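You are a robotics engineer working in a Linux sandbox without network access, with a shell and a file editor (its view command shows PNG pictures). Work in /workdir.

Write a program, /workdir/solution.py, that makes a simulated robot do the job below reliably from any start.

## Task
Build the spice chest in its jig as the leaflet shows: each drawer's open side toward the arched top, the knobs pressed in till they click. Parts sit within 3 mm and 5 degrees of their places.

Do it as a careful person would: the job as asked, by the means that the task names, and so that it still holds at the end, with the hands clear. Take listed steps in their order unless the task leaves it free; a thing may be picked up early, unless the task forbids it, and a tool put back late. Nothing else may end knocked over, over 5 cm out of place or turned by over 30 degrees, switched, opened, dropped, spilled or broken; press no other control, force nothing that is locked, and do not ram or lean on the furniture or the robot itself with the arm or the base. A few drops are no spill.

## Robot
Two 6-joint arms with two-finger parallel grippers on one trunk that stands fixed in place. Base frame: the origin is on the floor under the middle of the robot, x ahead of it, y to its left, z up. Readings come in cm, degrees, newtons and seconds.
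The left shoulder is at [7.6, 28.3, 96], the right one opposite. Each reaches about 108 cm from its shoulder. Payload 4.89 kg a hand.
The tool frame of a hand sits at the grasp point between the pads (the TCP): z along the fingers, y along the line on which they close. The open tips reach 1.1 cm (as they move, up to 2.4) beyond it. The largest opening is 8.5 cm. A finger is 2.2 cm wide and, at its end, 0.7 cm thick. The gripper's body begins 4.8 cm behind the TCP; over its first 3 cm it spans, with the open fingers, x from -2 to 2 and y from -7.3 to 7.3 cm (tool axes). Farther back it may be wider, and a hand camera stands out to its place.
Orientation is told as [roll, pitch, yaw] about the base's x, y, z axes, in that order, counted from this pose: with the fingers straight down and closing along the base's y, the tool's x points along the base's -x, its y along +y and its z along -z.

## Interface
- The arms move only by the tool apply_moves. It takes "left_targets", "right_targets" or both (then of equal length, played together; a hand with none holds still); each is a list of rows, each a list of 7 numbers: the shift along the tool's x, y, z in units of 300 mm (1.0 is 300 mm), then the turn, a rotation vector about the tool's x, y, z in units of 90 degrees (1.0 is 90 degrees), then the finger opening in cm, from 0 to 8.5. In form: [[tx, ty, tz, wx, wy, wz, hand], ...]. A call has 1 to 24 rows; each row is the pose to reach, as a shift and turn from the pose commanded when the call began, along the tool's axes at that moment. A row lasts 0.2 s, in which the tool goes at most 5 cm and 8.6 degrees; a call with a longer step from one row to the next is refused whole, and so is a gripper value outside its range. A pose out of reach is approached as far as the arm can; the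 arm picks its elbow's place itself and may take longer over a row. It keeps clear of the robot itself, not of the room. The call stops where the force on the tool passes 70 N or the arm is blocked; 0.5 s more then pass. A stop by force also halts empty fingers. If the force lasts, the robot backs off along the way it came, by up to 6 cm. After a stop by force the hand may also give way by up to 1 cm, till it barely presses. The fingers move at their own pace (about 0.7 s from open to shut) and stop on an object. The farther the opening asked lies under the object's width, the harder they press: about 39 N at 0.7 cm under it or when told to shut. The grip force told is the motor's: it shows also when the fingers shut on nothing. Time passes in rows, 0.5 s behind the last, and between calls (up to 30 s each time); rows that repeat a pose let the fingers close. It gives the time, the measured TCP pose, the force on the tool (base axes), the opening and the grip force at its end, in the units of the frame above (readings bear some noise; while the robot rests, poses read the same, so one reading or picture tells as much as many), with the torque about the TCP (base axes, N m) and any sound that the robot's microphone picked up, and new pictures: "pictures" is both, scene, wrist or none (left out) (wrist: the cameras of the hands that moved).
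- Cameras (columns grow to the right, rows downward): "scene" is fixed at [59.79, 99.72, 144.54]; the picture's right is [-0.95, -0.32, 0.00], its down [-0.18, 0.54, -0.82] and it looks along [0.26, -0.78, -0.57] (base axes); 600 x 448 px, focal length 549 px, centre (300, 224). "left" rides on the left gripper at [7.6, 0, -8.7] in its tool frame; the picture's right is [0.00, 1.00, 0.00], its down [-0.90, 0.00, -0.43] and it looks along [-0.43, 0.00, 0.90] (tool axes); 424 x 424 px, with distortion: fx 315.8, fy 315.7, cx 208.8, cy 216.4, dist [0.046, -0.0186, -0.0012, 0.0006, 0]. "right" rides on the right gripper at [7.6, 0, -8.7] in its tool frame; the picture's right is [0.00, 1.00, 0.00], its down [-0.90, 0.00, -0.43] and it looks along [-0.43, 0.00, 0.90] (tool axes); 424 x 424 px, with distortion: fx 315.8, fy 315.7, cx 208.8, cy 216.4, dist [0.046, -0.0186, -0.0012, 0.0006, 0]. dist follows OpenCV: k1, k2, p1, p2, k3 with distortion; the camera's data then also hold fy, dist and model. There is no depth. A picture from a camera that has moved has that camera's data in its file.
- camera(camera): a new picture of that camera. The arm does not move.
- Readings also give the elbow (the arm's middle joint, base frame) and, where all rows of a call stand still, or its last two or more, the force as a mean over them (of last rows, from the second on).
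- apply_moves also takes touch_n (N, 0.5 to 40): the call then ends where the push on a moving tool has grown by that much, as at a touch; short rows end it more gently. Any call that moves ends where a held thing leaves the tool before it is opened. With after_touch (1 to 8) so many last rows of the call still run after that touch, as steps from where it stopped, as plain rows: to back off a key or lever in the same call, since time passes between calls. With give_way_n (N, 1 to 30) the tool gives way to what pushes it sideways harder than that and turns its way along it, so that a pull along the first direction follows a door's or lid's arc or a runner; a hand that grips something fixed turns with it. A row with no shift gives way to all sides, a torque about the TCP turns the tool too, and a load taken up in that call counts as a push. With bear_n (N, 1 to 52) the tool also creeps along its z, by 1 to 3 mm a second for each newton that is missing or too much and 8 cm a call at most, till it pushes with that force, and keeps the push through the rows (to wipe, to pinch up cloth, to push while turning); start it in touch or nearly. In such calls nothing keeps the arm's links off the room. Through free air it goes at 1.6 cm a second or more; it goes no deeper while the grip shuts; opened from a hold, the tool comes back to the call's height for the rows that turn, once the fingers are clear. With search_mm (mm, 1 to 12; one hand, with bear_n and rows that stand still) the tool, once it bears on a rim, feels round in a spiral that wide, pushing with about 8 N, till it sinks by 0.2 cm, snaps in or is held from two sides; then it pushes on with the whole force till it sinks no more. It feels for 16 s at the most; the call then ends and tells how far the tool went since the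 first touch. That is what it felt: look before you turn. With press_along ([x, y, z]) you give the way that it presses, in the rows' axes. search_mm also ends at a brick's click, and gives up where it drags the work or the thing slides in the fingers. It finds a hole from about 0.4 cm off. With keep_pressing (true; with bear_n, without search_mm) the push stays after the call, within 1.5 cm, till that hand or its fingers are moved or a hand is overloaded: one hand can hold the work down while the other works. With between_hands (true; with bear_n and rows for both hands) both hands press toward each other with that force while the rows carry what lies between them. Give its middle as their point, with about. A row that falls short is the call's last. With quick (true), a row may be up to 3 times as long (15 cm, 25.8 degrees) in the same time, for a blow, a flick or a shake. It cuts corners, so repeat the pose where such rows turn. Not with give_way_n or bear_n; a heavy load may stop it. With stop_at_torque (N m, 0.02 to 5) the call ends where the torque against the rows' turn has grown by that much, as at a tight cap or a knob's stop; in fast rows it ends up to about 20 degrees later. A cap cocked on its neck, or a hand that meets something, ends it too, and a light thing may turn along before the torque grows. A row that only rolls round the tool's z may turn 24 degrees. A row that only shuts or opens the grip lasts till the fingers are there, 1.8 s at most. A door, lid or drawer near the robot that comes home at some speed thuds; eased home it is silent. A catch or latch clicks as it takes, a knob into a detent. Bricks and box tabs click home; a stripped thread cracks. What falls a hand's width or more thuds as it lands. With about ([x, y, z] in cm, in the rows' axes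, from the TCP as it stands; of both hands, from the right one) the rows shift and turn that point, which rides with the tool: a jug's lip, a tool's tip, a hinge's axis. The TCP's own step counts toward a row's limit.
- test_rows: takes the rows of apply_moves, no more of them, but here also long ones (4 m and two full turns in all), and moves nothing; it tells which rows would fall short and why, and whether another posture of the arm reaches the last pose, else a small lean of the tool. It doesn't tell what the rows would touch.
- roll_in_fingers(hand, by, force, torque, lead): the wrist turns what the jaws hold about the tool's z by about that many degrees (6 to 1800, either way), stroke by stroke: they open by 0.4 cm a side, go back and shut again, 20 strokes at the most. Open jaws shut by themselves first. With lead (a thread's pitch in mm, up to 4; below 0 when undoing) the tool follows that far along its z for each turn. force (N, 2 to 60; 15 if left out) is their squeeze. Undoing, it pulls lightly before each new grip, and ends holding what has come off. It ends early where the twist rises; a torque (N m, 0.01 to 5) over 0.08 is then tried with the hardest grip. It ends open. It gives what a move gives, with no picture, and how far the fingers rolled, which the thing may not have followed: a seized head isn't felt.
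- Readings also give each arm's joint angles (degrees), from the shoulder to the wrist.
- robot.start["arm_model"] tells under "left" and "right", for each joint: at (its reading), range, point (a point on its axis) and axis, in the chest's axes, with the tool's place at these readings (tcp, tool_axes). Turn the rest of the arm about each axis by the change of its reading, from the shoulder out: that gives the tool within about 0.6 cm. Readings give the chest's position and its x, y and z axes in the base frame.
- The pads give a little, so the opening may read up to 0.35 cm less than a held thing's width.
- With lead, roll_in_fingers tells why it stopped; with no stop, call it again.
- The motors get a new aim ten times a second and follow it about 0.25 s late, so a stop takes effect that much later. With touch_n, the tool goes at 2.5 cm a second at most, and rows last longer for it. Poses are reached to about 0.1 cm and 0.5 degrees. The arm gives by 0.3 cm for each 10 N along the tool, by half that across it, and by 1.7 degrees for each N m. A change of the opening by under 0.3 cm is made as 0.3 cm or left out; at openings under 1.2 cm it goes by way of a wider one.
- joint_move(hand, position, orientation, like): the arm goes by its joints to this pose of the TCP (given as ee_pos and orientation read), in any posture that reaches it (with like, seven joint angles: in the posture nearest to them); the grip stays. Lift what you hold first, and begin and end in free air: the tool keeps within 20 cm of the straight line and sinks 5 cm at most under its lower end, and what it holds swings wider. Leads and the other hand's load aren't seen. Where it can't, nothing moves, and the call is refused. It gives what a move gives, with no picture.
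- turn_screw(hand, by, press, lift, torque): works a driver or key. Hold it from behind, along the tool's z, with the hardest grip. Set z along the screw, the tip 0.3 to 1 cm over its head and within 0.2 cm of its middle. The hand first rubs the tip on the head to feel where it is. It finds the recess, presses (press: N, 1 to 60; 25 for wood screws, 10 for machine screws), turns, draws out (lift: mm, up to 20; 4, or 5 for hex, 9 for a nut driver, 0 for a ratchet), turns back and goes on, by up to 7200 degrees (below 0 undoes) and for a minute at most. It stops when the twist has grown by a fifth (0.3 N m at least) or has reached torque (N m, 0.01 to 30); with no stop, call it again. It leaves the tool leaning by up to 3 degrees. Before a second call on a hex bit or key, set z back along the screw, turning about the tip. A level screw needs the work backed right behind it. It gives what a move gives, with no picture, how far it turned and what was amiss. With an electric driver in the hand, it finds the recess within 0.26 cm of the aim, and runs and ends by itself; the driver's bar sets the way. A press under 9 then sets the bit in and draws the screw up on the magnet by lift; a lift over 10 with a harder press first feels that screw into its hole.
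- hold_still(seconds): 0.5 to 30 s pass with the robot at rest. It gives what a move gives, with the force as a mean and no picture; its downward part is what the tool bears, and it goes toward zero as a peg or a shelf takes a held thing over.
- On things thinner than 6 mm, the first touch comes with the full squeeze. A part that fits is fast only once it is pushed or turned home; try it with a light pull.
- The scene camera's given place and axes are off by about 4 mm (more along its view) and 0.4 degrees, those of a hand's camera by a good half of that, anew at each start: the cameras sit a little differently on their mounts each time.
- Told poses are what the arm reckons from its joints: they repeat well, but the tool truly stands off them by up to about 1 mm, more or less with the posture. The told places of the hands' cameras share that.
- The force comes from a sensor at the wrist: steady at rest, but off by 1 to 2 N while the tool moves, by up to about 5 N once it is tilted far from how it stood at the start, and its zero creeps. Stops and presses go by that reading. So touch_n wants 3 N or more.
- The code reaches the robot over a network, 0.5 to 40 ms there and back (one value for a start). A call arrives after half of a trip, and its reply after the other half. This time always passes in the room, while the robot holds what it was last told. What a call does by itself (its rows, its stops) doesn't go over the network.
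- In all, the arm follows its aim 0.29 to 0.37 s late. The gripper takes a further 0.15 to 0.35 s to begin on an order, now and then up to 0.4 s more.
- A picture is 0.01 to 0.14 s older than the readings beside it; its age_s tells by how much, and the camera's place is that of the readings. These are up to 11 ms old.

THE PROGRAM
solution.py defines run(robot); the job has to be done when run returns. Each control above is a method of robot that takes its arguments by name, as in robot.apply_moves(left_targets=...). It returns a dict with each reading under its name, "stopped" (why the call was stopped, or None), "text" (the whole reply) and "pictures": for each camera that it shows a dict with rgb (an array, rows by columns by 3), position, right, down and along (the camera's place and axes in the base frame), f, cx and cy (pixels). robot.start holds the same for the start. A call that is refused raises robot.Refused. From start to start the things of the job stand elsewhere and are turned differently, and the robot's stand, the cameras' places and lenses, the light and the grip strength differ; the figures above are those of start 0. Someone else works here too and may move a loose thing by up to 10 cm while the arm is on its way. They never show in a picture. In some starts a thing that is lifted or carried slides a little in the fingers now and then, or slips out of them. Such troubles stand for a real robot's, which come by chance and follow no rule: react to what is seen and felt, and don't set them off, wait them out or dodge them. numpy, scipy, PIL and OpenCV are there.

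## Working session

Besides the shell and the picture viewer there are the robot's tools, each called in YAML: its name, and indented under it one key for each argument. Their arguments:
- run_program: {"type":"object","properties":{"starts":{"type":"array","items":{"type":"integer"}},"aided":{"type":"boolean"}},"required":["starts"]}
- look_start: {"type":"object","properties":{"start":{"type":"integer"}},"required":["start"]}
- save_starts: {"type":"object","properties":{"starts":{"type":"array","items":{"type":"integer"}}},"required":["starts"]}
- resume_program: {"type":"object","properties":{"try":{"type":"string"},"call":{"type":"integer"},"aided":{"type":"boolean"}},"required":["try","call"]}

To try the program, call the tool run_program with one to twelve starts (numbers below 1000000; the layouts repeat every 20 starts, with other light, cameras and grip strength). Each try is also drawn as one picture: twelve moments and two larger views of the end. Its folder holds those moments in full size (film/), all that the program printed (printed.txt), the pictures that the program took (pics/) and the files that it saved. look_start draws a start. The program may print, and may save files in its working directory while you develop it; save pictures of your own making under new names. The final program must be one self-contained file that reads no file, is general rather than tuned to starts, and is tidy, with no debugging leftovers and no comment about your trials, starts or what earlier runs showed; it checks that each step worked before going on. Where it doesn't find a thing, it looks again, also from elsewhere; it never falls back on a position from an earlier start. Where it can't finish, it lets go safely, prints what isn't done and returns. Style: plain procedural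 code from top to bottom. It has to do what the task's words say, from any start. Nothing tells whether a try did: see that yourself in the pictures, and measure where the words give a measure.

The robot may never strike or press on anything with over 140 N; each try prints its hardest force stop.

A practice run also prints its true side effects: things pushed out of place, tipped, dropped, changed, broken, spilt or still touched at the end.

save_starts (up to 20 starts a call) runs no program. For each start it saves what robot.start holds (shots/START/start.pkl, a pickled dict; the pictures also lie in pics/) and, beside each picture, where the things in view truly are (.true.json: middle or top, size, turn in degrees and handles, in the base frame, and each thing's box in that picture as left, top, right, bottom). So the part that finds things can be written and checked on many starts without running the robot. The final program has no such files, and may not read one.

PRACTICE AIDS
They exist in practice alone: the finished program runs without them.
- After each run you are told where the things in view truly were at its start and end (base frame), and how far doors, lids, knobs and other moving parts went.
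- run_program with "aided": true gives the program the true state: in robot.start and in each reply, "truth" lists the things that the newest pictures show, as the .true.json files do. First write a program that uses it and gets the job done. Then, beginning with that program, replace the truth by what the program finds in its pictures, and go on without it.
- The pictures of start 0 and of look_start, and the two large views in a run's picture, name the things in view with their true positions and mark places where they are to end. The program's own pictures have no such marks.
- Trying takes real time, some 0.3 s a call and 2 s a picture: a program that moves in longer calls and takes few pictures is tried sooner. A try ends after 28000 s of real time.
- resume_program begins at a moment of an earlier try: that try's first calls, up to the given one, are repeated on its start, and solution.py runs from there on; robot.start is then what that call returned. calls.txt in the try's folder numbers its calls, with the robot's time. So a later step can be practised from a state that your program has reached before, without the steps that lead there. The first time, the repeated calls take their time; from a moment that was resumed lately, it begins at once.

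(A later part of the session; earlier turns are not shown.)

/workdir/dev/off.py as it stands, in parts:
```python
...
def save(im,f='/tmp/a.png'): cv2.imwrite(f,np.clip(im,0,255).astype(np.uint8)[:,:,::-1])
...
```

View /workdir/runs/052_start321/film.png

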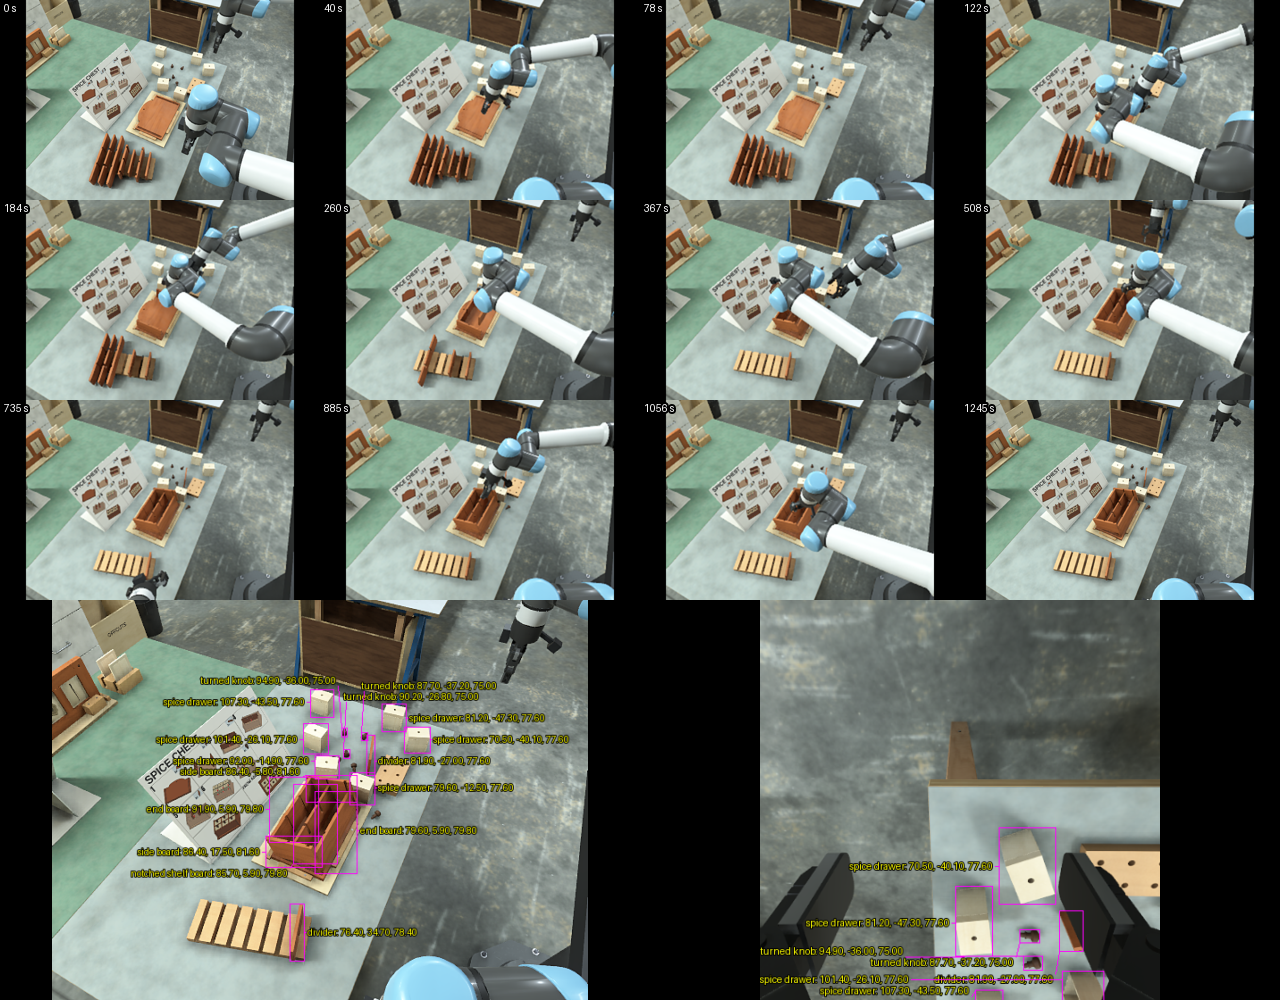

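```bash
cd /workdir/runs/052_start321; ls; ls pics | wc -l; sed -n 1,260p calls.txt | cut -c1-170
```

```text
calls.txt
film
film.png
pics
printed.txt
solution.py
302
1 2.7 s apply_moves
2 2.7 s camera
3 5.5 s apply_moves
4 5.5 s camera
5 11.8 s apply_moves
6 11.8 s camera
7 17.9 s apply_moves
8 17.9 s camera
9 21.0 s apply_moves
10 21.0 s camera
11 24.0 s apply_moves
12 24.0 s camera
13 27.1 s apply_moves
14 27.1 s camera
15 32.9 s apply_moves
16 36.7 s apply_moves
17 36.7 s camera
18 39.8 s apply_moves
19 39.8 s camera
20 42.8 s apply_moves
21 42.8 s camera
22 46.1 s apply_moves
23 46.1 s camera
24 52.2 s apply_moves
25 55.6 s apply_moves
26 55.6 s camera
27 59.5 s apply_moves
28 59.5 s camera
29 66.5 s apply_moves
30 70.5 s apply_moves
31 70.5 s camera
32 73.2 s apply_moves
33 73.2 s camera
34 75.8 s apply_moves
35 75.8 s camera
36 78.5 s apply_moves
37 78.5 s camera
38 98.5 s apply_moves
39 102.3 s apply_moves
40 102.3 s camera
41 106.3 s apply_moves
42 107.9 s apply_moves
43 113.3 s apply_moves
44 118.0 s apply_moves
45 122.1 s apply_moves
46 122.1 s camera
47 122.1 s camera
48 125.7 s apply_moves
49 125.7 s camera
50 125.7 s camera
51 129.5 s apply_moves
52 131.3 s apply_moves
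53 132.9 s apply_moves
54 134.9 s apply_moves
55 134.9 s camera
56 134.9 s camera
57 136.2 s apply_moves
58 139.7 s apply_moves
59 139.7 s camera
60 143.7 s apply_moves
61 145.5 s apply_moves
62 151.0 s apply_moves
63 156.4 s apply_moves
64 161.9 s apply_moves
65 166.0 s apply_moves
66 166.0 s camera
67 166.0 s camera
68 169.4 s apply_moves
69 169.4 s camera
70 169.4 s camera
71 173.2 s apply_moves
72 175.0 s apply_moves
73 176.6 s apply_moves
74 176.6 s camera
75 176.6 s camera
76 180.4 s apply_moves
77 182.2 s apply_moves
78 183.8 s apply_moves
79 185.8 s apply_moves
80 185.9 s camera
81 185.9 s camera
82 187.2 s apply_moves
83 192.6 s apply_moves
84 192.6 s camera
85 196.6 s apply_moves
86 198.4 s apply_moves
87 203.8 s apply_moves
88 208.1 s apply_moves
89 210.8 s apply_moves
90 210.8 s camera
91 210.8 s camera
92 214.4 s apply_moves
93 214.4 s camera
94 214.5 s camera
95 218.6 s apply_moves
96 220.2 s apply_moves
97 220.2 s camera
98 220.3 s camera
99 222.3 s apply_moves
100 227.3 s apply_moves
101 228.9 s apply_moves
102 231.0 s apply_moves
103 231.0 s camera
104 231.0 s camera
105 232.4 s apply_moves
106 237.9 s apply_moves
107 239.7 s apply_moves
108 239.8 s camera
109 243.7 s apply_moves
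110 245.5 s apply_moves
111 250.9 s apply_moves
112 256.2 s apply_moves
113 260.5 s apply_moves
114 265.1 s apply_moves
115 265.2 s camera
116 265.2 s camera
117 268.7 s apply_moves
118 268.7 s camera
119 268.7 s camera
120 272.8 s apply_moves
121 274.6 s apply_moves
122 276.2 s apply_moves
123 276.2 s camera
124 276.2 s camera
125 280.2 s apply_moves
126 281.8 s apply_moves
127 281.8 s camera
128 281.8 s camera
129 283.7 s apply_moves
130 288.7 s apply_moves
131 290.3 s apply_moves
132 292.3 s apply_moves
133 292.4 s camera
134 292.4 s camera
135 293.8 s apply_moves
136 297.2 s apply_moves
137 297.2 s camera
138 301.2 s apply_moves
139 302.9 s apply_moves
140 308.3 s apply_moves
141 312.7 s apply_moves
142 314.6 s apply_moves
143 314.6 s camera
144 314.6 s camera
145 318.2 s apply_moves
146 318.2 s camera
147 318.3 s camera
148 322.4 s apply_moves
149 324.0 s apply_moves
150 324.0 s camera
151 324.0 s camera
152 326.0 s apply_moves
153 331.0 s apply_moves
154 332.6 s apply_moves
155 334.6 s apply_moves
156 334.6 s camera
157 334.6 s camera
158 336.1 s apply_moves
159 341.6 s apply_moves
160 344.4 s apply_moves
161 344.4 s camera
162 348.4 s apply_moves
163 350.2 s apply_moves
164 355.6 s apply_moves
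165 361.3 s apply_moves
166 366.5 s apply_moves
167 367.9 s apply_moves
168 370.4 s apply_moves
169 370.4 s camera
170 370.4 s camera
171 375.3 s apply_moves
172 377.1 s apply_moves
173 378.6 s apply_moves
174 380.4 s apply_moves
175 380.4 s camera
176 380.4 s camera
177 385.2 s apply_moves
178 386.8 s apply_moves
179 392.9 s apply_moves
180 398.6 s apply_moves
181 399.6 s apply_moves
182 401.6 s apply_moves
183 406.0 s apply_moves
184 406.0 s camera
185 410.0 s apply_moves
186 411.8 s apply_moves
187 413.4 s apply_moves
188 415.8 s apply_moves
189 420.3 s apply_moves
190 424.2 s apply_moves
191 426.4 s apply_moves
192 430.1 s apply_moves
193 430.1 s camera
194 430.1 s camera
195 432.1 s apply_moves
196 432.1 s camera
197 432.1 s camera
198 433.6 s apply_moves
199 434.7 s apply_moves
200 435.5 s apply_moves
201 435.5 s camera
202 435.5 s camera
203 437.6 s apply_moves
204 438.4 s apply_moves
205 439.2 s apply_moves
206 439.2 s camera
207 439.2 s camera
208 440.9 s apply_moves
209 441.7 s apply_moves
210 442.5 s apply_moves
211 442.5 s camera
212 442.6 s camera
213 444.2 s apply_moves
214 445.2 s apply_moves
215 446.1 s apply_moves
216 446.1 s camera
217 446.1 s camera
218 447.7 s apply_moves
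219 448.5 s apply_moves
220 449.3 s apply_moves
221 449.3 s camera
222 449.3 s camera
223 451.1 s apply_moves
224 451.9 s apply_moves
225 453.5 s apply_moves
226 455.1 s apply_moves
227 460.6 s apply_moves
228 464.0 s apply_moves
229 465.6 s apply_moves
230 467.7 s apply_moves
231 471.7 s apply_moves
232 473.8 s apply_moves
233 477.4 s apply_moves
234 477.4 s camera
235 481.3 s apply_moves
236 481.3 s camera
237 484.2 s apply_moves
238 484.2 s camera
239 508.0 s apply_moves
240 508.0 s camera
241 513.0 s apply_moves
242 516.0 s apply_moves
243 516.0 s camera
244 521.1 s apply_moves
245 526.6 s apply_moves
246 526.6 s camera
247 532.0 s apply_moves
248 536.7 s apply_moves
249 536.7 s camera
250 542.2 s apply_moves
251 547.3 s apply_moves
252 547.3 s camera
253 552.3 s apply_moves
254 556.6 s apply_moves
255 556.6 s camera
256 559.9 s apply_moves
257 559.9 s camera
258 563.6 s apply_moves
259 563.6 s camera
260 568.9 s apply_moves
```

```bash
cd /workdir/runs/052_start321; ls pics | grep png | tr '\n' ' '; python3 - <<'E'
from PIL import Image, ImageDraw
import glob,os
fs=[f for f in sorted(glob.glob('pics/*.png')) if 156<=int(os.path.basename(f)[:3])<=202]
m=Image.new('RGB',(424*4,424*((len(fs)+3)//4)))
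for i,f in enumerate(fs):
    im=Image.open(f).convert('RGB').rotate(180); ImageDraw.Draw(im).text((5,5),os.path.basename(f),fill=(255,255,0)); m.paste(im,((i%4)*424,(i//4)*424))
m.save('/tmp/m.png'); print(m.size)
E
```

```text
000_left.png 000_right.png 000_scene.png 002_left.png 005_left.png 008_left.png 011_left.png 013_left.png 016_left.png 018_left.png 022_right.png 025_right.png 027_right.png 030_right.png 034_left.png 037_left.png 041_right.png 044_right.png 046_right.png 049_right.png 053_left.png 062_right.png 063_left.png 065_right.png 066_left.png 072_right.png 073_left.png 077_left.png 086_right.png 087_left.png 089_right.png 090_left.png 095_right.png 096_left.png 102_right.png 103_left.png 106_left.png 114_right.png 115_left.png 117_right.png 118_left.png 122_right.png 123_left.png 128_right.png 129_left.png 134_left.png 143_right.png 144_left.png 146_right.png 147_left.png 152_right.png 153_left.png 156_right.png 157_left.png 163_right.png 164_left.png 167_left.png 174_right.png 175_left.png 177_right.png 178_left.png 181_right.png 182_left.png 188_right.png 189_left.png 194_left.png 203_right.png 204_left.png 209_right.png 210_left.png 219_right.png 229_left.png 230_right.png 233_left.png 234_right.png 238_left.png 239_right.png 243_left.png 244_right.png 248_left.png 249_right.png 253_left.png 254_right.png 258_left.png 259_right.png 272_right.png 275_right.png 277_right.png 280_left.png 283_right.png 286_left.png 290_right.png 293_left.png 296_right.png 298_right.png 300_right.png 303_right.png 306_left.png 309_right.png 313_left.png 317_right.png 322_left.png 326_right.png 330_left.png 332_left.png 336_left.png 338_left.png 341_left.png 343_left.png 346_left.png 348_left.png 350_left.png 352_left.png 355_left.png 357_left.png 360_right.png 363_left.png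 368_right.png 372_left.png 375_right.png 378_left.png 380_left.png 382_left.png 385_left.png 387_left.png 390_right.png 393_left.png 397_right.png 400_left.png 403_right.png 405_left.png 408_left.png 410_left.png 413_left.png 416_right.png 419_left.png 422_right.png 425_left.png 428_right.png 432_left.png 434_left.png 436_left.png 439_left.png 445_left.png 447_left.png 449_left.png 453_left.png 459_left.png 461_left.png 463_left.png 466_left.png (1696, 1696)
```

View /tmp/m.png

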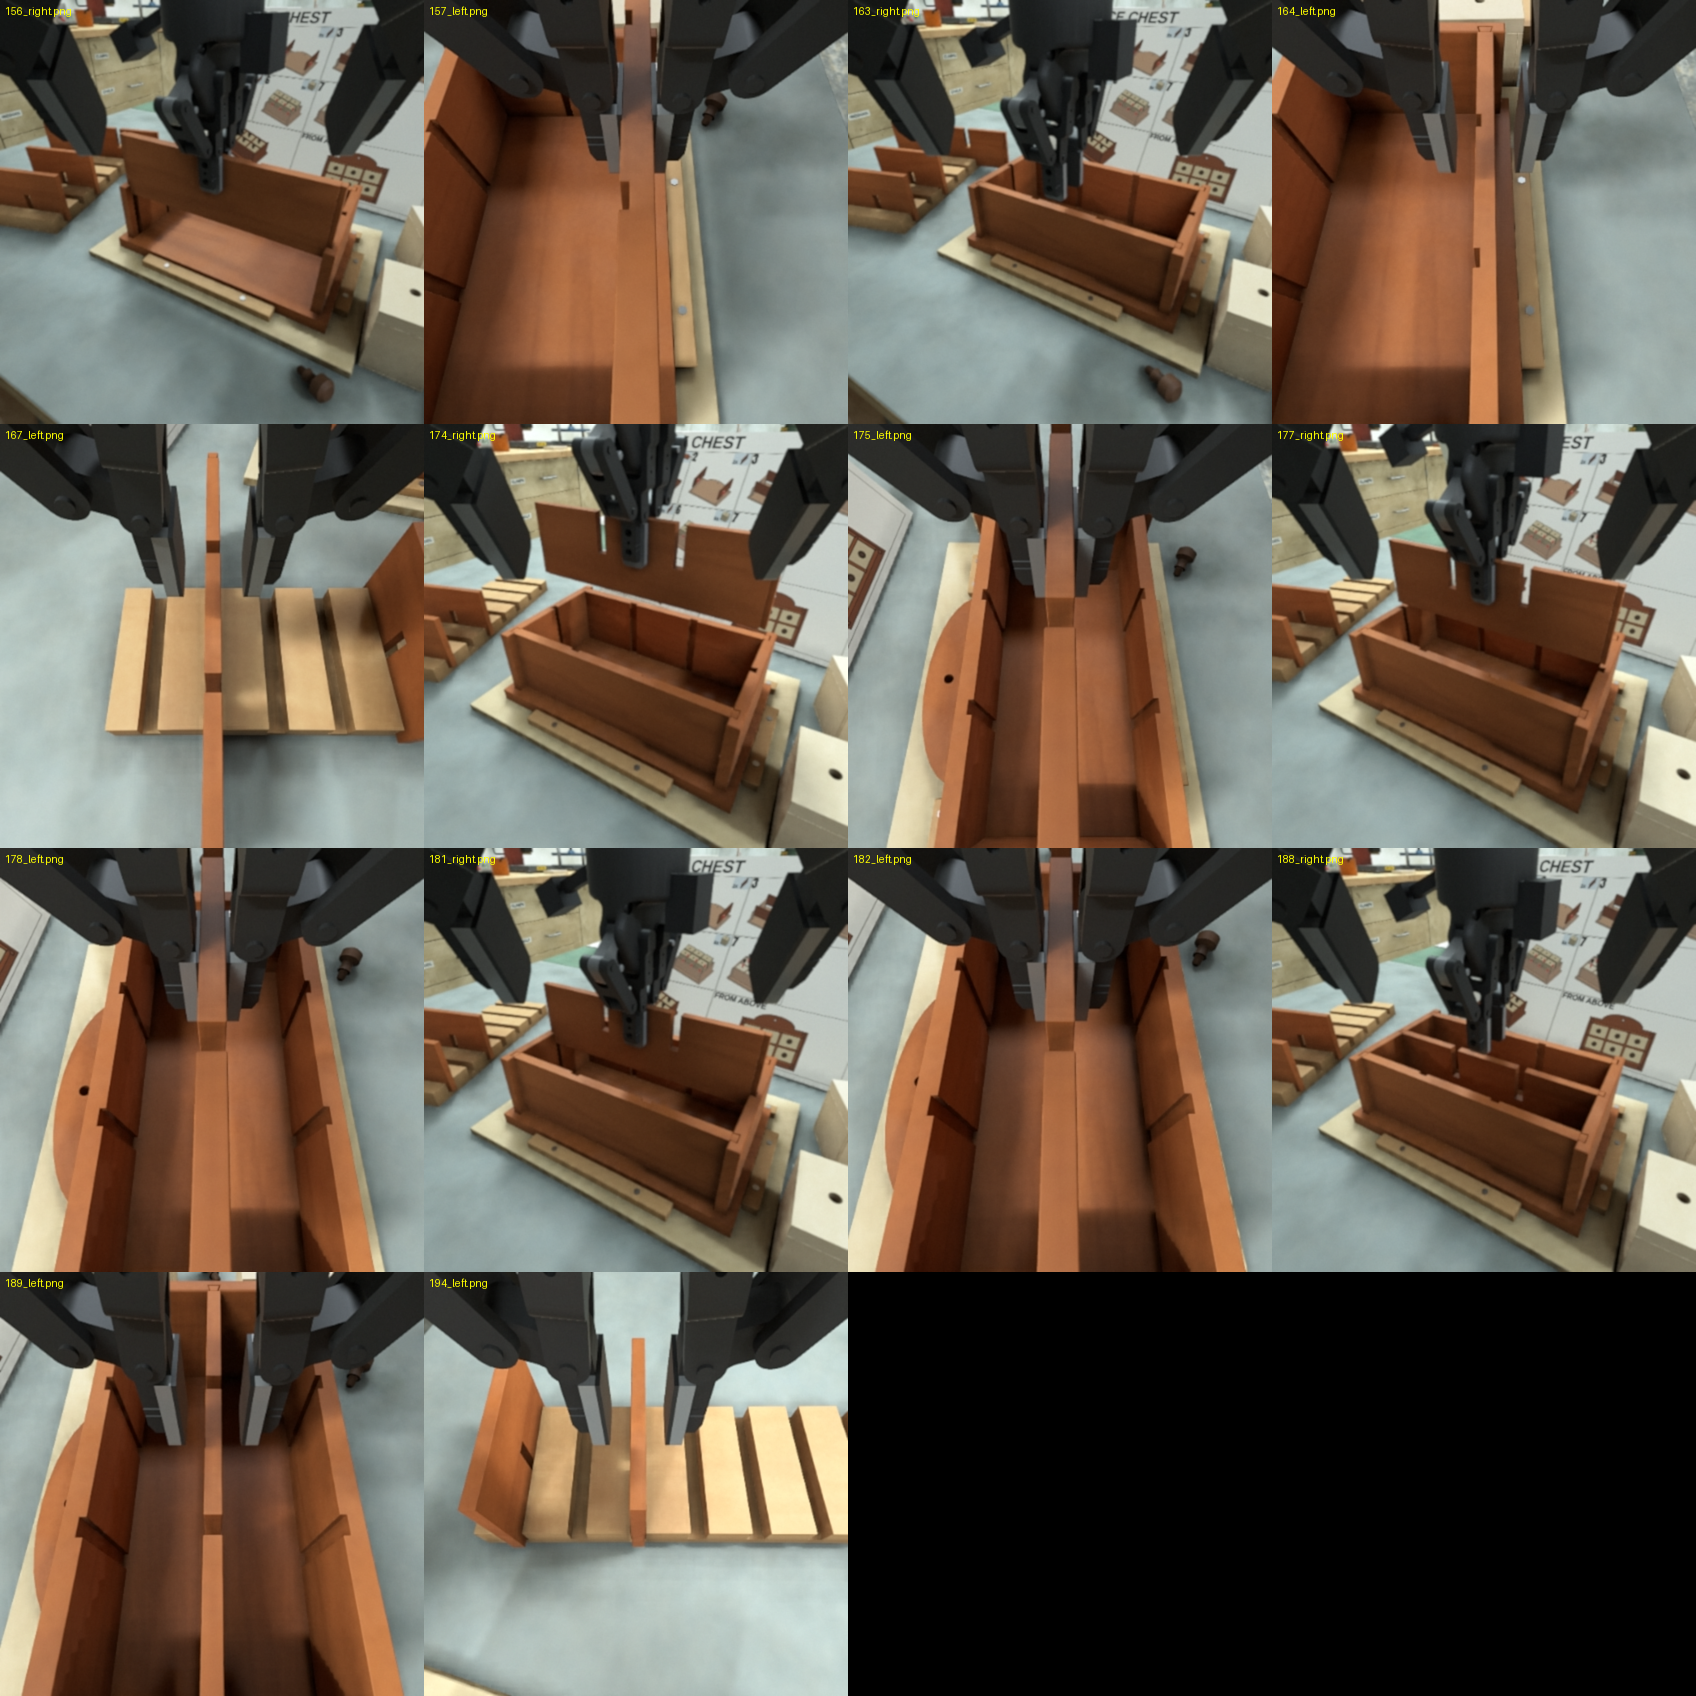

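```bash
cd /workdir/dev; cat p8_steps.py
```

```text
# ---------------------------------------------------------------- taking parts and setting them in

CELLS = [(x, y) for x in (2.85, -2.85) for y in (7.7, 0.0, -7.7)]
KNOB_RISE = 1.6
# The leaflet's steps: the kind of part, and its places as x, y and heading in the back board's axes.
STEPS = [("side", [(0, SIDE_Y, 180)]), ("side", [(0, -SIDE_Y, 0)]),
         ("end", [(END_X, 0, 90)]), ("end", [(-END_X, 0, -90)]), ("shelf", [(0, 0, 90), (0, 0, -90)]),
         ("divider", [(0, DIVIDER_Y, 0), (0, DIVIDER_Y, 180)]), ("divider", [(0, -DIVIDER_Y, 0), (0, -DIVIDER_Y, 180)]),
         ("drawer", [(x, y, -90) for x, y in CELLS]), ("knob", [(x, y, 0) for x, y in CELLS])]


def open_places():
    """The kind of part and the free places of the first step that is not done."""
    for kind, spots in STEPS:
        height = CHEST_HEIGHT + KNOB_RISE * (kind == "knob")
        places = [shift(x, y, height) @ turn(Z, yaw) for x, y, yaw in spots if (kind, x, y) not in S["placed"]]
        if places:
            return kind, places
    return None, []


def footprint(part, pose):
    half = np.abs(pose[:2, :3]) @ part["hull"][1]
    return pose[:2, 3] - half, pose[:2, 3] + half


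def seat_of(part, place):
    """Where the part belongs, given how the boards that guide it truly stand; place is in the back board's axes."""
    if part["kind"] == "knob":
        holes = [other["pose"][:3, 3] for other in S["placed"].values() if other["kind"] == "drawer"]
        hole = min(holes, key=lambda hole: np.linalg.norm(hole - (S["back"]["pose"] @ place)[:3, 3]))
        return shift(*hole) @ shift(z=KNOB_RISE) @ turn(Z, heading(place))
    low, high = footprint(part, place)
    rows, wants = list(np.diag([0.3, 0.3, 3.0])), [0.0] * 3
    for other in S["placed"].values():
        other_low, other_high = footprint(other, other["place"])
        a, b = np.maximum(low - 0.25, other_low), np.minimum(high + 0.25, other_high)
        if other is not part and other["kind"] in BOARDS and np.all(a < b):
            for point in (0.8 * a + 0.2 * b, 0.2 * a + 0.8 * b):
                moved = carry(inverse(S["back"]["pose"]) @ other["pose"] @ inverse(other["place"]), (*point, CHEST_HEIGHT))
                x, y = point - place[:2, 3]
                weight = 1 / np.maximum(b - a, 0.5)
                rows += [weight[0] * np.array([1, 0, -y]), weight[1] * np.array([0, 1, x])]
                wants += list(weight * (moved[:2] - point))
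    x, y, yaw = np.linalg.lstsq(np.array(rows), wants, rcond=None)[0]
    return S["back"]["pose"] @ shift(x, y) @ place @ turn(Z, np.degrees(yaw))


def with_part(room, part, pose):
    middle, half = part["hull"]
    return np.vstack([room[0], [inverse(pose @ middle)]]), np.vstack([room[1], half]), room[2]


def board_grasp(part, seat):
    """The least awkward hold on a board's top edge that suits both where it stands and its seat, or None."""
    room = obstacles("left", [part, "unseen"])
    at_rack, at_seat = with_part(room, part, part["pose"]), with_part(room, part, seat)
    offsets = {"divider": (2.85, -2.85), "side": (0, 2.9, -2.9)}.get(part["kind"], (0, 1.8, -1.8, 6, -6, 8, -8))
    options = [(abs(tilt) / 12 + abs(offset) / 3 + 1.2 * (1.5 - depth) + abs(lean), tilt, offset, depth, flip, lean)
               for tilt in range(-48, 49, 4) for offset in offsets
               for depth in (1.5, 1.0, 0.3, -0.4) for flip in (0, 180) for lean in (0, 2, 4, 5, 6, 7, 8, 9, 10)]
    away = np.sign(part["pose"][:3, 1] @ (part["pose"][:3, 3] - S["shoulder"]["left"]))
    slot = shift(z=4.5)
    for _, tilt, offset, depth, flip, lean in sorted(options):
        grasp = shift(offset, 0, -depth) @ turn(Y, tilt) @ turn(Z, flip) @ DOWN
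        tool = part["pose"] @ inverse(slot) @ turn(X, away * lean) @ slot @ grasp
        above = lifted(seat @ grasp, 10.0)
        if tool[2, 2] < -0.45 and joints_of("left", tool, 13.0) is not None and joints_of("left", above, 15.0) is not None and all(
                clearance("left", pose, width, space, ignore_other=True) > 0.15 - 0.02 * lean
                for pose, width, space in ((tool, 2.4 + 0.04 * lean, at_rack), (seat @ grasp, 2.2, at_seat), (above, 1.0, room))):
            dbg("grasp", part["kind"], "tilt", tilt, "offset", offset, "depth", depth, "flip", flip, "lean", lean)  #DBG
            return grasp, inverse(part["pose"]) @ tool, 2.4 + 0.04 * lean
    return None


def check_held(hand):
    part = S["held"][hand]
    if opening(hand) < 0.5 or part["bound for"] is not None and abs(opening(hand) - part["width"]) > 0.45:
        raise Trouble(f"the {part['kind']} is not rightly in the fingers")


def close_on(hand, part, grasp, wide):
    """Looks at the part once more from just above, and closes the fingers on it."""
    kind = part["kind"]
    back = shift(*upward(part["pose"] @ grasp) * (2.0 if kind == "knob" else 4.2))
    set_grip(hand, wide)
    travel(hand, drawn_back(hand, back @ part["pose"] @ grasp, 1.5 if kind == "knob" else 2.3))
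    before = part["pose"]  #DBG
    there = refit([look(hand)], part, 0.45, (-2, 0, 2), 15, min(0.57, 0.7 * part["score"]))
    dbg("before pick", kind, hand, part["score"], part["seen"], (part["pose"] - before)[:3, 3], rotvec(part["pose"] @ inverse(before)))  #DBG
    if not there:
        lose(part)
        raise Trouble(f"the {kind} is not where it was")
    if kind == "knob":
        part["pose"] = min(same_poses(kind, part["pose"]), key=lambda pose: apart(pose @ grasp, S["command"][hand])[1])
    tool = part["pose"] @ grasp
    if settle(hand, line(S["command"][hand], back @ tool, 1.0) + line(back @ tool, tool, 0.45), touch_n=7.0):
        dbg("met", S["reading"]["stopped"], force(hand), (tool_pose(hand) - tool)[:3, 3])  #DBG
        settle(hand, line(S["command"][hand], back @ tool, 0.5))
        lose(part)
        raise Trouble("the fingers met something on their way down")
    set_grip(hand, 0.0)
    dbg("gripped", opening(hand), force(hand), torque(hand), (tool_pose(hand) - tool)[:3, 3])  #DBG
    return tool


def take(hand, part, grasp, width, place=None, approach=None, wide=None):
    """Takes the part up, bound for that place or for none. The fingers may come at it from a slightly other pose."""
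    tool = close_on(hand, part, grasp if approach is None else approach, wide or open_width(width))
    part.update({"grasp": grasp, "width": width - 0.1, "bound for": place, "taken from": part["pose"], "passed": 0})
    S["held"][hand] = part
    check_held(hand)
    out = shift(*upward(tool) * (3.0 if part["kind"] == "drawer" else 2.0)) @ tool
    ups = [drawn_back(hand, out, height) for height in ((0.5, 1.5, 3.0, 5.0, 8.5) if part["kind"] == "knob" else (8.5,))]
    up = next((pose for pose in ups if clearance(hand, pose, width, obstacles(hand), load_points(hand)) > 0.8), ups[-1])
    stopped = settle(hand, line(tool, out, 0.5) + line(out, up, 1.5), touch_n=15.0)
    dbg("lifted", stopped, opening(hand), force(hand))  #DBG
    if stopped:
        raise Trouble(f"the {part['kind']} is caught")
    check_held(hand)


def let_go(hand):
    set_grip(hand, open_width(opening(hand)))
    S["held"][hand] = None
    tool = S["command"][hand]
    settle(hand, line(tool, drawn_back(hand, shift(*upward(tool) * 1.5) @ tool, 4.0), 1.2))


def put_down(hand, pose):
    """Sets the held part down on the bench till it touches."""
    tool = pose @ S["held"][hand]["grasp"]
    travel(hand, lifted(tool, 4.0))
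    check_held(hand)
    play(hand, line(lifted(tool, 4.0), lifted(tool, 0.5), 0.45) + [lifted(tool, z) for z in (0.3, 0.15, 0.05, 0, 0, 0)], touch_n=4.0)
    dbg("put down", S["reading"]["stopped"] is not None, tool[:3, 3], (tool_pose(hand) - tool)[:3, 3], force(hand))  #DBG
    let_go(hand)


def send_on(hand):
    """Binds a board that is due, and held well enough by its top edge, for its place."""
    part, (kind, places) = S["held"][hand], open_places()
    if part["kind"] == kind and kind in BOARDS and part["grasp"][2, 2] < -0.66 and abs(part["grasp"][0, 3]) < 0.7 * BOARDS[kind][0]:
        part["bound for"] = min(places, key=lambda place: strain(hand, seat_of(part, place) @ part["grasp"]))


def hand_over(giver):
    """Passes a board to the other hand, which takes it by its top edge."""
    part, taker, options = S["held"][giver], OTHER[giver], []
    part["passed"] += 1
    for bother, grasp, width in board_holds(part):
        balls = [np.c_[carry(pose, some[:, :3]), some[:, 3]] for pose, some in ((grasp, hand_balls(3.0)), (part["grasp"], hand_balls(8.5)))]
        if can_stand(grasp) and bother < 4.0 and ball_gap(*balls) > 0.5:
            level = turn(Y, 90) @ inverse(frame(part["hull"][0][:3, 3], grasp[:3, 2] + part["grasp"][:3, 2]))
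            for yaw in range(0, 360, 15):
                pose = shift(73.0, 0.0, 97.0) @ turn(Z, yaw) @ level
                options.append((bother / 2 + strain(giver, pose @ part["grasp"]) + strain(taker, pose @ grasp), pose, grasp, width))
    rooms = {hand: obstacles(hand, [part]) for hand in OTHER}
    for _, pose, grasp, width in sorted([option for option in options if option[0] < np.inf], key=lambda option: option[0]):
        tools = {giver: pose @ part["grasp"], taker: pose @ grasp}
        above = lifted(shift(*upward(tools[taker]) * 4.2) @ tools[taker], 2.3)
        gaps = [ball_gap(arm_balls(giver, tools[giver], opening(giver)), balls) if balls is not None else -1.0
                for balls in (arm_balls(taker, tools[taker], 3.0), arm_balls(taker, above, 3.0))]
        if gaps[0] > 0.5 and gaps[1] > 2.5 and all(clearance(hand, tools[hand], 8.5, rooms[hand], ignore_other=True) > 1.0
                                                   for hand in OTHER):
            dbg("hand over", giver, grasp[:3, 3], grasp[:3, 2], gaps)  #DBG
            travel(giver, tools[giver])
            check_held(giver)
            close_on(taker, part, grasp, 3.0)
            if abs(opening(taker) - width) > 0.45:
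                let_go(taker)
                raise Trouble("the second hand missed the board")
            set_grip(giver, open_width(opening(giver)))
            S["held"].update({giver: None, taker: part})
            part.update(grasp=grasp, width=width - 0.1)
            settle(giver, line(tools[giver], tools[giver] @ shift(z=-7.0), 1.0))
            send_on(taker)
            return travel(giver, rest_pose(giver))
    raise Trouble("the board cannot be passed to the other hand")


def put_aside(hand):
    """Sets the held part down on a free spot: a board on its edge and a knob on its side, as far as the hold allows."""
    part, room = S["held"][hand], obstacles(hand)
    stances, options = [(0.0, part["pose"], 0.0)], []
    if part["kind"] in BOARDS:
        if not can_stand(part["grasp"]) and not part["passed"]:
            return hand_over(hand)
        stances = [(0.0, np.eye(4) if can_stand(part["grasp"]) else part["taken from"], 0.0)]
    if part["kind"] == "knob":
        rolled = [turn(part["pose"][:3, :3] @ part["grasp"][:3, 1], angle) @ part["pose"] for angle in range(-90, 91, 15)]
        stances = [(12 * pose[2, 2] ** 2 + gap, pose, gap) for pose in rolled for gap in (0.0, 0.6, 1.2)]
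    spots = free_spots(part)
    for bother, stance, gap in stances:
        middle, half = hull_of(dict(part, pose=stance))
        stance = shift(*((np.abs(middle[2, :3]) @ half + gap) * Z - middle[:3, 3])) @ stance
        options += [(bother + strain(hand, pose @ part["grasp"]) + unhandy + apart(pose, part["pose"])[1] / 200, pose)
                    for unhandy, spot in spots for yaw in range(-180, 180, 15) for pose in [shift(*spot) @ turn(Z, yaw) @ stance]]
    for cost, pose in sorted(options, key=lambda option: option[0]):
        lying = dict(part, pose=pose)
        middle, half = hull_of(lying)
        tool = lifted(pose @ part["grasp"], 0.3 * (part["kind"] != "knob"))
        if (cost < np.inf and middle[0, 3] - np.abs(middle[0, :3]) @ half > 62.0 and gap_round(lying, ("bench", part)) > 2.4
                and clearance(hand, tool, open_width(opening(hand)), room, ignore_other=True) > 0.0):
            put_down(hand, pose)
            lose(part)
            return give_way(hand)
    if part["kind"] in BOARDS and part["passed"] < 3:
        return hand_over(hand)
    raise Trouble(f"there is no room to put the {part['kind']} down")


def renew(views):
    """Takes the pictures again; each keeps what has been learnt of its camera's true place."""
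    views[:] = [dict(look(view["name"]), nudge=view["nudge"]) for view in views]
    return views


def measure_held(hand, views):
    """Fits the held part and the chest to the same pictures, and learns how the part sits in the fingers."""
    part, tool = S["held"][hand], tool_pose(hand)
    closing = part["grasp"][:3, 1]
    square = np.round(closing) if part["kind"] != "knob" else unit(closing * (1, 1, 0))
    part["pose"] = tool @ inverse(turn(np.degrees(np.cross(closing, square))) @ part["grasp"])
    before = part["pose"]  #DBG
    chest = [S["back"], *S["placed"].values()]
    far, swing, grain, good = {"knob": (0.6, 5.0, 0.1, 0.62), "drawer": (1.5, 2.5, 0.15, 0.72)}.get(part["kind"], (1.8, 1.2, 0.15, 0.62))
    part["spread"] = spread(0.3, 0.15, 0.3, 0.15, 3 * swing, 0.2, part["grasp"])
    pivot, stayed, slid = tool @ shift(z=1.0), dict(part), dict(part)
    fit([dict(view) for view in views], [stayed], (4, 3, 2), chest, loose=0.8)
    for swings in (np.arange(-6, 7) * swing, np.arange(-90, 91, 2 * swing)):
        poses = [lifted(pivot @ turn(Y, angle) @ inverse(pivot) @ part["pose"], -sag * far / 1.8) for angle in swings for sag in range(5)]
        search(views, slid, chest, poses, (unit(np.cross(tool[:3, 1], Z)) * far, Z * far / 3.6), grain)
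        fit([dict(view) for view in views], [slid], (4, 3, 2), chest, loose=0.8)
        if max(stayed["score"], slid["score"]) > good:
            break
    part["pose"] = (slid if slid["score"] > stayed["score"] + 0.02 + apart(slid["pose"], part["pose"])[1] / 900 else stayed)["pose"]
    fit(views, [part, *chest], (4, 3, 2, 1.5), loose=0.8)
    step = inverse(before) @ part["pose"]  #DBG
    dbg("held", part["score"], part["seen"], step[:3, 3], rotvec(step), stayed["score"], slid["score"], [round(b["score"], 1) for b in chest if b["seen"] > 30 and b["score"] < 0.7])  #DBG
    if part["score"] < (0.6 if part["kind"] == "knob" else 0.4):
        raise Trouble(f"the {part['kind']} in the fingers was not made out")
    earlier, part["grasp"] = part["grasp"], inverse(part["pose"]) @ tool
    if apart(earlier, part["grasp"])[1] > 14.0:
        raise Trouble(f"the {part['kind']} has turned in the fingers")


def watch(hand, part, seat, entry):
    """Brings the other hand's camera to where it sees the held part meet its place."""
    watcher, kind = OTHER[hand], part["kind"]
    booked = [lifted(seat, z) @ part["grasp"] for z in (DROP if kind == "drawer" else 0, entry + 1)]
    target = carry(lifted(seat, entry + 0.4) @ part["hull"][0], (0, 0, -part["hull"][1][2]))
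    side = -1 if watcher == "left" else 1
    best = {"knob": 50, "drawer": 40}.get(kind, 65 if abs(seat[0, 0]) > 0.7 else 15)
< truncated lines 255-288 >
...ure_held(hand, views)
    for dx, dy in ((0, 0), (0, 0.03), (0, -0.06), (0.06, 0), (-0.06, 0), (0, 0.08)):
        hover = lifted(seat_of(part, place), entry + 0.7) @ part["grasp"]
        settle(hand, line(S["command"][hand], lifted(hover, 0.6), 1.0) + [lifted(hover, 0.3), hover], touch_n=6.0)
        check_held(hand)
        free, free_torque = force(hand), torque(hand)
        measure_held(hand, renew(views))
        seat = seat_of(part, place)
        miss = inverse(lifted(seat, entry + 0.7)) @ part["pose"]  #DBG
        dbg("aim off", miss[:3, 3], rotvec(miss), "seat", (inverse(S["back"]["pose"]) @ seat)[:3, 3])  #DBG
        tool = seat @ shift(dx, dy) @ part["grasp"]
        way = [lifted(tool, entry + z) for z in (0.5, 0.3, 0.15, 0, -0.1, -0.2, -0.3, -0.4, -0.5, -0.5, -0.5, -0.5)]
        stopped = play(hand, way, touch_n=12.0)
        push, twisting = force(hand) - free, (torque(hand) - free_torque) @ tool[:3, 1]
        miss = inverse(lifted(seat, entry - 0.5)) @ part["pose"]  #DBG
        dbg("probe", (dx, dy), stopped, push, twisting, miss[:3, 3], rotvec(miss))  #DBG
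        check_held(hand)
        if not stopped and push[2] < 2.2 and abs(twisting) < 0.2:
            if entry > 2.0:
                settle(hand, line(way[-1], lifted(tool, entry - 1.3), 0.3), touch_n=6.0)
                measure_held(hand, renew(views))
                miss = inverse(lifted(seat, entry - 1.3)) @ part["pose"]  #DBG
                dbg("inside", miss[:3, 3], rotvec(miss), force(hand) - free)  #DBG
                tool = seat_of(part, place) @ part["grasp"]
                play(hand, [lifted(tool, entry - 1.3)] * 2)
            way = line(S["command"][hand], lifted(tool, lowest + 0.2), 0.35) + [lifted(tool, lowest + z) for z in (0.1, 0, 0, 0, 0)]
            play(hand, way, touch_n=7.0)
            dbg("down", S["reading"]["stopped"] is not None, (inverse(seat) @ part["pose"])[:3, 3], force(hand) - free, torque(hand) - free_torque)  #DBG
            let_go(hand)
            S["views"] = renew(views)
            return note_placed(part, place)
        settle(hand, line(S["command"][hand], lifted(tool, entry + 1.2), 0.5))
    raise Trouble(f"the {part['kind']} does not go in")


def fingertip_poses(point):
    """Poses in which shut fingers have their lowest edge at the point, as (hand, pose), the handiest first."""
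    options = []
    for hand, tilt, turned, flip in itertools.product(OTHER, range(0, 46, 5), (0, -20, 20, -45, 45, -70, 70, 90), (0, 180)):
        stance = shift(*point) @ turn(Z, bearing(hand, point) + turned) @ turn(Y, -tilt) @ turn(Z, flip) @ DOWN
        tool = stance @ shift(1.1 * np.sign(np.round(stance[2, 0], 3)), 0, -tip_reach(0.0))
        distance, angle = apart(tool, S["command"][hand])
        options.append((strain(hand, tool) + tilt / 8 + distance / 30 + angle / 200 + (turned / 45) ** 4, hand, tool))
    return [(hand, tool) for cost, hand, tool in sorted(options, key=lambda option: option[0]) if cost < np.inf]


def press(point, newtons):
    """Presses straight down on a point with shut fingers. Returns how much lower it is felt to lie after that."""
    for hand, tool in fingertip_poses(point):
        if clearance(hand, lifted(tool, 1.5), 0.0, obstacles(hand), ignore_other=True) > 0.5:
            set_grip(hand, 0.0)
            travel(hand, lifted(tool, 1.5))
            way = [lifted(tool, z) for z in (1.1, 0.7, 0.4, *np.linspace(0.2, -0.8 - newtons / 18, 21))]
            play(hand, way, touch_n=newtons)
            dbg("press", hand, rotvec(tool @ inverse(DOWN)), S["reading"]["stopped"] is not None, (tool_pose(hand) - tool)[:3, 3], force(hand), S["heard"])  #DBG
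            sunk = (tool - tool_pose(hand))[2, 3] - 0.03 * force(hand)[2]
            settle(hand, line(S["command"][hand], drawn_back(hand, tool, 3.0), 1.0))
            return sunk
    raise Trouble("no hand can press there")


def shows_in_place(part):
    """Whether the last fit leaves no doubt that the part still sits where it did."""
    return part["seen"] < (100 if part["kind"] in BOARDS else 40) or part["score"] > (0.5 if part["kind"] in ("side", "end") else 0.4)


def measure_seated(part, views):
    """Measures how a part stands in its place: its highest point and how far that is over where it belongs, or None twice.

    A board that went in earlier and does not show in its place has to be made sure of again.
    """
    chest = [S["back"]] + [other for other in S["placed"].values() if other is not part]
    seat = seat_of(part, part["place"])
    if part["kind"] != "knob":
        heights = np.arange(0, max(part["pose"][2, 3] - seat[2, 3], 0) + (0.7 if part.get("score", 1.0) > 0.5 else 1.5), 0.15)
        tilts = (0,) if part["kind"] == "drawer" or heights[-1] < 1 else (0, -1, 1, -2, 2, -3, 3)
        search(views, part, chest, [lifted(seat, z) @ turn(Y, tilt) for z in heights for tilt in tilts], (0.15 * X,), 0.15)
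    part["spread"] = spread(0.1, 0.1, 0.2, 1.0, 0.5, 0.5)
    fit(views, [part, *chest], (4, 3, 2, 1.5), loose=0.8)
    part["spread"] = SEATED
    for other in itertools.takewhile(lambda other: other is not part and other["kind"] in BOARDS, S["placed"].values()):
        other["sure"] &= bool(shows_in_place(other))
        if not other["sure"]: dbg("DOUBT", other["kind"], other["score"], other["seen"])  #DBG
    miss = inverse(S["back"]["pose"] @ part["place"]) @ part["pose"]  #DBG
    dbg("PLACED", part["kind"], part["place"][:2, 3], part["score"], part["seen"], miss[:3, 3], rotvec(miss))  #DBG
    if part["score"] < 0.5 or part["seen"] < 25:
        return None, None
    reach = {"knob": 0.0, "drawer": 1.8}.get(part["kind"], part["hull"][1][0] - 3.0)
    tops = carry(part["pose"], [(end * reach, 0, 0) for end in (1, -1)])
    top = tops[np.argmax(tops[:, 2])]
    return top + 0.7 * Z * (part["kind"] == "knob"), top[2] - seat[2, 3]


def chest_views(point, change=0):
    """A picture from each hand of this point of the chest."""
    yaws = np.roll([45, 60, 30, 15], change)
    views = [look_at(hand, point, 26.0, INWARD[hand] * yaws, np.roll((45, 55, 35), change)) for hand in OTHER]
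    return [view for view in views if view]


def note_placed(part, place):
    part.update(against_chest(part["kind"], part["pose"]), place=place, sure=False)
    S["placed"][(part["kind"], *place[:2, 3])] = part
    S["heard"] = ""


def note_loose(part):
    del S["placed"][(part["kind"], *part.pop("place")[:2, 3])]
    part.update(make(part["kind"], part["pose"]), clicked=False)


def make_sure(part):
    """Sees to it that a part is right down in its place, and a knob clicked in."""
    pushes, unseen = [28.0, 34.0, 40.0, 40.0], 0
    while True:
        views, S["views"] = S["views"] or chest_views(part["pose"][:3, 3], unseen), []
        top, proud = measure_seated(part, views)
        if top is None:
            unseen += 1
            if unseen > 2:
                note_loose(part)
                lose(part)
                raise Trouble(f"the {part['kind']} was not made out in its place")
        elif proud < 0.15 and (part["kind"] != "knob" or part.get("clicked")) or proud < 0.25 and not pushes:
            break
        elif not pushes:
            note_loose(part)
            raise Trouble(f"the {part['kind']} does not go home")
        else:
            sunk = press(top, pushes.pop(0))
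            dbg("sunk", sunk, proud)  #DBG
            part["clicked"] = "snap" in S["heard"] or "click" in S["heard"]
            if part["clicked"] if part["kind"] == "knob" else proud - sunk < 0.1 and len(pushes) < 3:
                part["pose"] = lifted(part["pose"], -proud)
                break
    part["sure"], S["mishaps"] = True, 0
    checkpoint(str(len(S["placed"])))  #DBG


# ---------------------------------------------------------------- fetching parts

def slides(part, pose):
    """Level pushes on the sides of a part in this pose, as (start, move, pose after it). It comes to lie flat where there is room."""
    middle, half = hull_of(dict(part, pose=pose))
    up = np.argmax(np.abs(middle[2, :3]))
    levelling = Rotation.align_vectors(Z, middle[:3, up] * np.sign(middle[2, up]))[0].as_rotvec(degrees=True)
    flat = turn(levelling) @ shift(*-middle[:3, 3]) @ pose
    for axis, sign in itertools.product(np.delete(range(3), up), (1, -1)):
        along = sign * middle[:3, axis]
        way, start = unit(along * (1, 1, 0)), middle[:3, 3] - half[axis] * along + (0.35 - half[up]) * Z
        for far in np.arange(0.5, 20.1, 0.5):
            spot = middle[:3, 3] + far * way
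            moved = [lifted(shift(*spot[:2], ground(spot[None])[0] + half[up]) @ flat, 0.3),
                     shift(*far * way + (far * max(along[2], 0) + 0.3) * Z) @ pose]
            moved = [lifted(after, -0.3) for after in moved if gap_round(dict(part, pose=after), [part]) > -0.05]
            if not moved or spot[0] < min(66.0, middle[0, 3]):
                break
            if far in (2.0, 3.5, 5.0, 6.5, 8.0, 12.0, 16.0, 20.0):
                yield start - 1.8 * way, far * way, moved[0]


def useful_pushes(part, ways):
    """Pushes that bring the part to where it can be taken, at once or after a pull toward the robot, as (start, move), the best first."""
    options = []
    for start, move, pose in slides(part, part["pose"]):
        pulls = sorted([(pull, after) for _, pull, after in slides(part, pose) if pull[0] < -3.0], key=lambda entry: entry[0][0])
        for bother, after in [(0.0, pose)] + [(12.0 + 0.2 * np.linalg.norm(pull), after) for pull, after in pulls[:1]]:
            costs = [cost for cost, _ in usable(part, after, ways=ways).values()]
            if costs:
                options.append((min(costs) - np.log(len(costs)) + 0.5 * np.linalg.norm(move) + bother,
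                                start, unit(move) * min(np.linalg.norm(move), 10.0)))
                break
    dbg("pushes", [(round(cost, 1), move[:2].round(1)) for cost, _, move in sorted(options, key=lambda option: option[0])[:6]])  #DBG
    return [option[1:] for option in sorted(options, key=lambda option: option[0])]


def push_free(part, ways):
    """Pushes the part along with shut fingers, if that helps. Returns whether it was tried."""
    for start, move in useful_pushes(part, ways):
        rooms = {hand: (obstacles(hand), obstacles(hand, [part])) for hand in OTHER}
        for hand, tool in fingertip_poses(start):
            goal = shift(*move + 0.9 * unit(move)) @ tool
            checks = [(lifted(tool, z), 0) for z in (0, 2, 4)] + [(pose, 1) for pose in line(tool, goal, 2.0)]
            if all(clearance(hand, pose, 0.0, rooms[hand][k], ignore_other=True) > 0.15 for pose, k in checks):
                set_grip(hand, 0.0)
                travel(hand, lifted(tool, 4.0))
                if not settle(hand, line(S["command"][hand], tool, 0.45), touch_n=5.0):
                    play(hand, line(tool, goal, 0.4), touch_n=8.0)
                    part["pose"] = shift(*move) @ part["pose"]
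                dbg("pushed", hand, tool[:3, 3], move, (tool_pose(hand) - tool)[:3, 3], force(hand), S["reading"]["stopped"])  #DBG
                back = shift(*-0.5 * unit(move)) @ S["command"][hand]
                settle(hand, [back] + line(back, drawn_back(hand, back, 7.0), 1.0))
                return True
    return False


def take_board(part):
    """Takes a standing board by its top edge; if it is due, for the place that needs the least turn. Returns whether there is a hold."""
    kind, places = open_places()
    place = min(places, key=lambda place: apart(S["back"]["pose"] @ place, part["pose"])[1])
    hold = board_grasp(part, seat_of(part, place))
    if hold:
        take("left", part, hold[0], 2 * BOARDS[part["kind"]][1], place if part["kind"] == kind else None, *hold[1:])
    return hold is not None


def take_roughly(part):
    """Takes the part in any hold at all, so as to put it aside; if there is none, pushes it to where there is. Returns whether it did."""
    ways = board_holds(part) if part["kind"] in BOARDS else rough_holds(part)
    picks = usable(part, part["pose"], ways=ways) if ways else {}
    if picks:
        hand, number = min(picks, key=lambda key: picks[key][0])
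        part["pose"] = picks[hand, number][1]
        dbg("plan rough", part["kind"], hand, part["pose"][:3, 3], picks[hand, number][0], ways[number][2])  #DBG
        take(hand, part, *ways[number][1:])
        send_on(hand)
    elif ways and push_free(part, ways):
        lose(part)
    else:
        return False
    return True


def make_room(part):
    """Takes up a board that stands close in front of the part, one of its own kind if there is one. Returns whether it did."""
    offsets = [(other, (hull_of(part)[0] - hull_of(other)[0])[:3, 3]) for other in loose() if other["kind"] in BOARDS]
    others = [other for other, offset in offsets if offset[0] > 1.0 and np.linalg.norm(offset) < 14.0]
    others.sort(key=lambda other: (other["kind"] != part["kind"], -other["pose"][0, 3]))
    return any(map(take_board, others)) or any(map(take_roughly, others))


def take_anyhow(part):
    """Deals with a part that no good hold suits: takes it roughly, or clears the way to it."""
    S["mishaps"] += 1
    if not take_roughly(part) and not make_room(part):
        lose(part)
        raise Trouble(f"the {part['kind']} cannot be taken as it lies")


def fetch_board(kind, places):
    """Takes up the board that has to be turned least for its place; one that has fallen goes first."""
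    boards = [part for part in loose(kind) if part.get("fallen")] or loose(kind)
    part = min(boards, key=lambda part: min(apart(S["back"]["pose"] @ place, part["pose"])[1] for place in places))
    if not take_board(part):
        take_anyhow(part)


def fetch(kind, places):
    """Takes up a drawer or a knob for one of the places or, if no hold suits that, brings it to lie better."""
    _, part, place = pairing(loose(kind), places)[0]
    part = inspect(part)
    place = next((place for _, other, place in pairing(loose(kind), places) if other is part), place)
    picks, seats = usable(part, part["pose"]), {} if part.get("doubt") else seat_holds(part, place)
    key, rest = best_of(picks, seats)[1], None
    if key is None:
        key, rest = resting_place(part, picks, seats)
    if key is None:
        return take_anyhow(part)
    hand, (_, grasp, width) = key[0], holds(kind)[key[1]]
    part["pose"] = picks[key][1]
    dbg("plan", kind, hand, part["pose"][:3, 3], "tilt", np.degrees(np.arccos(-(part["pose"] @ grasp)[2, 2])), np.degrees(np.arccos(-grasp[2, 2])), "camera up", grasp[2, 0], width, "via", None if rest is None else rest[:3, 3], place[:2, 3])  #DBG
    if rest is None:
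        spin = heading(seats[key][1]) - heading(place) if kind == "knob" else 0.0
        take(hand, part, grasp, width, place @ turn(Z, spin))
    else:
        S["mishaps"] += 1
        take(hand, part, grasp, width)
        put_down(hand, rest)
```

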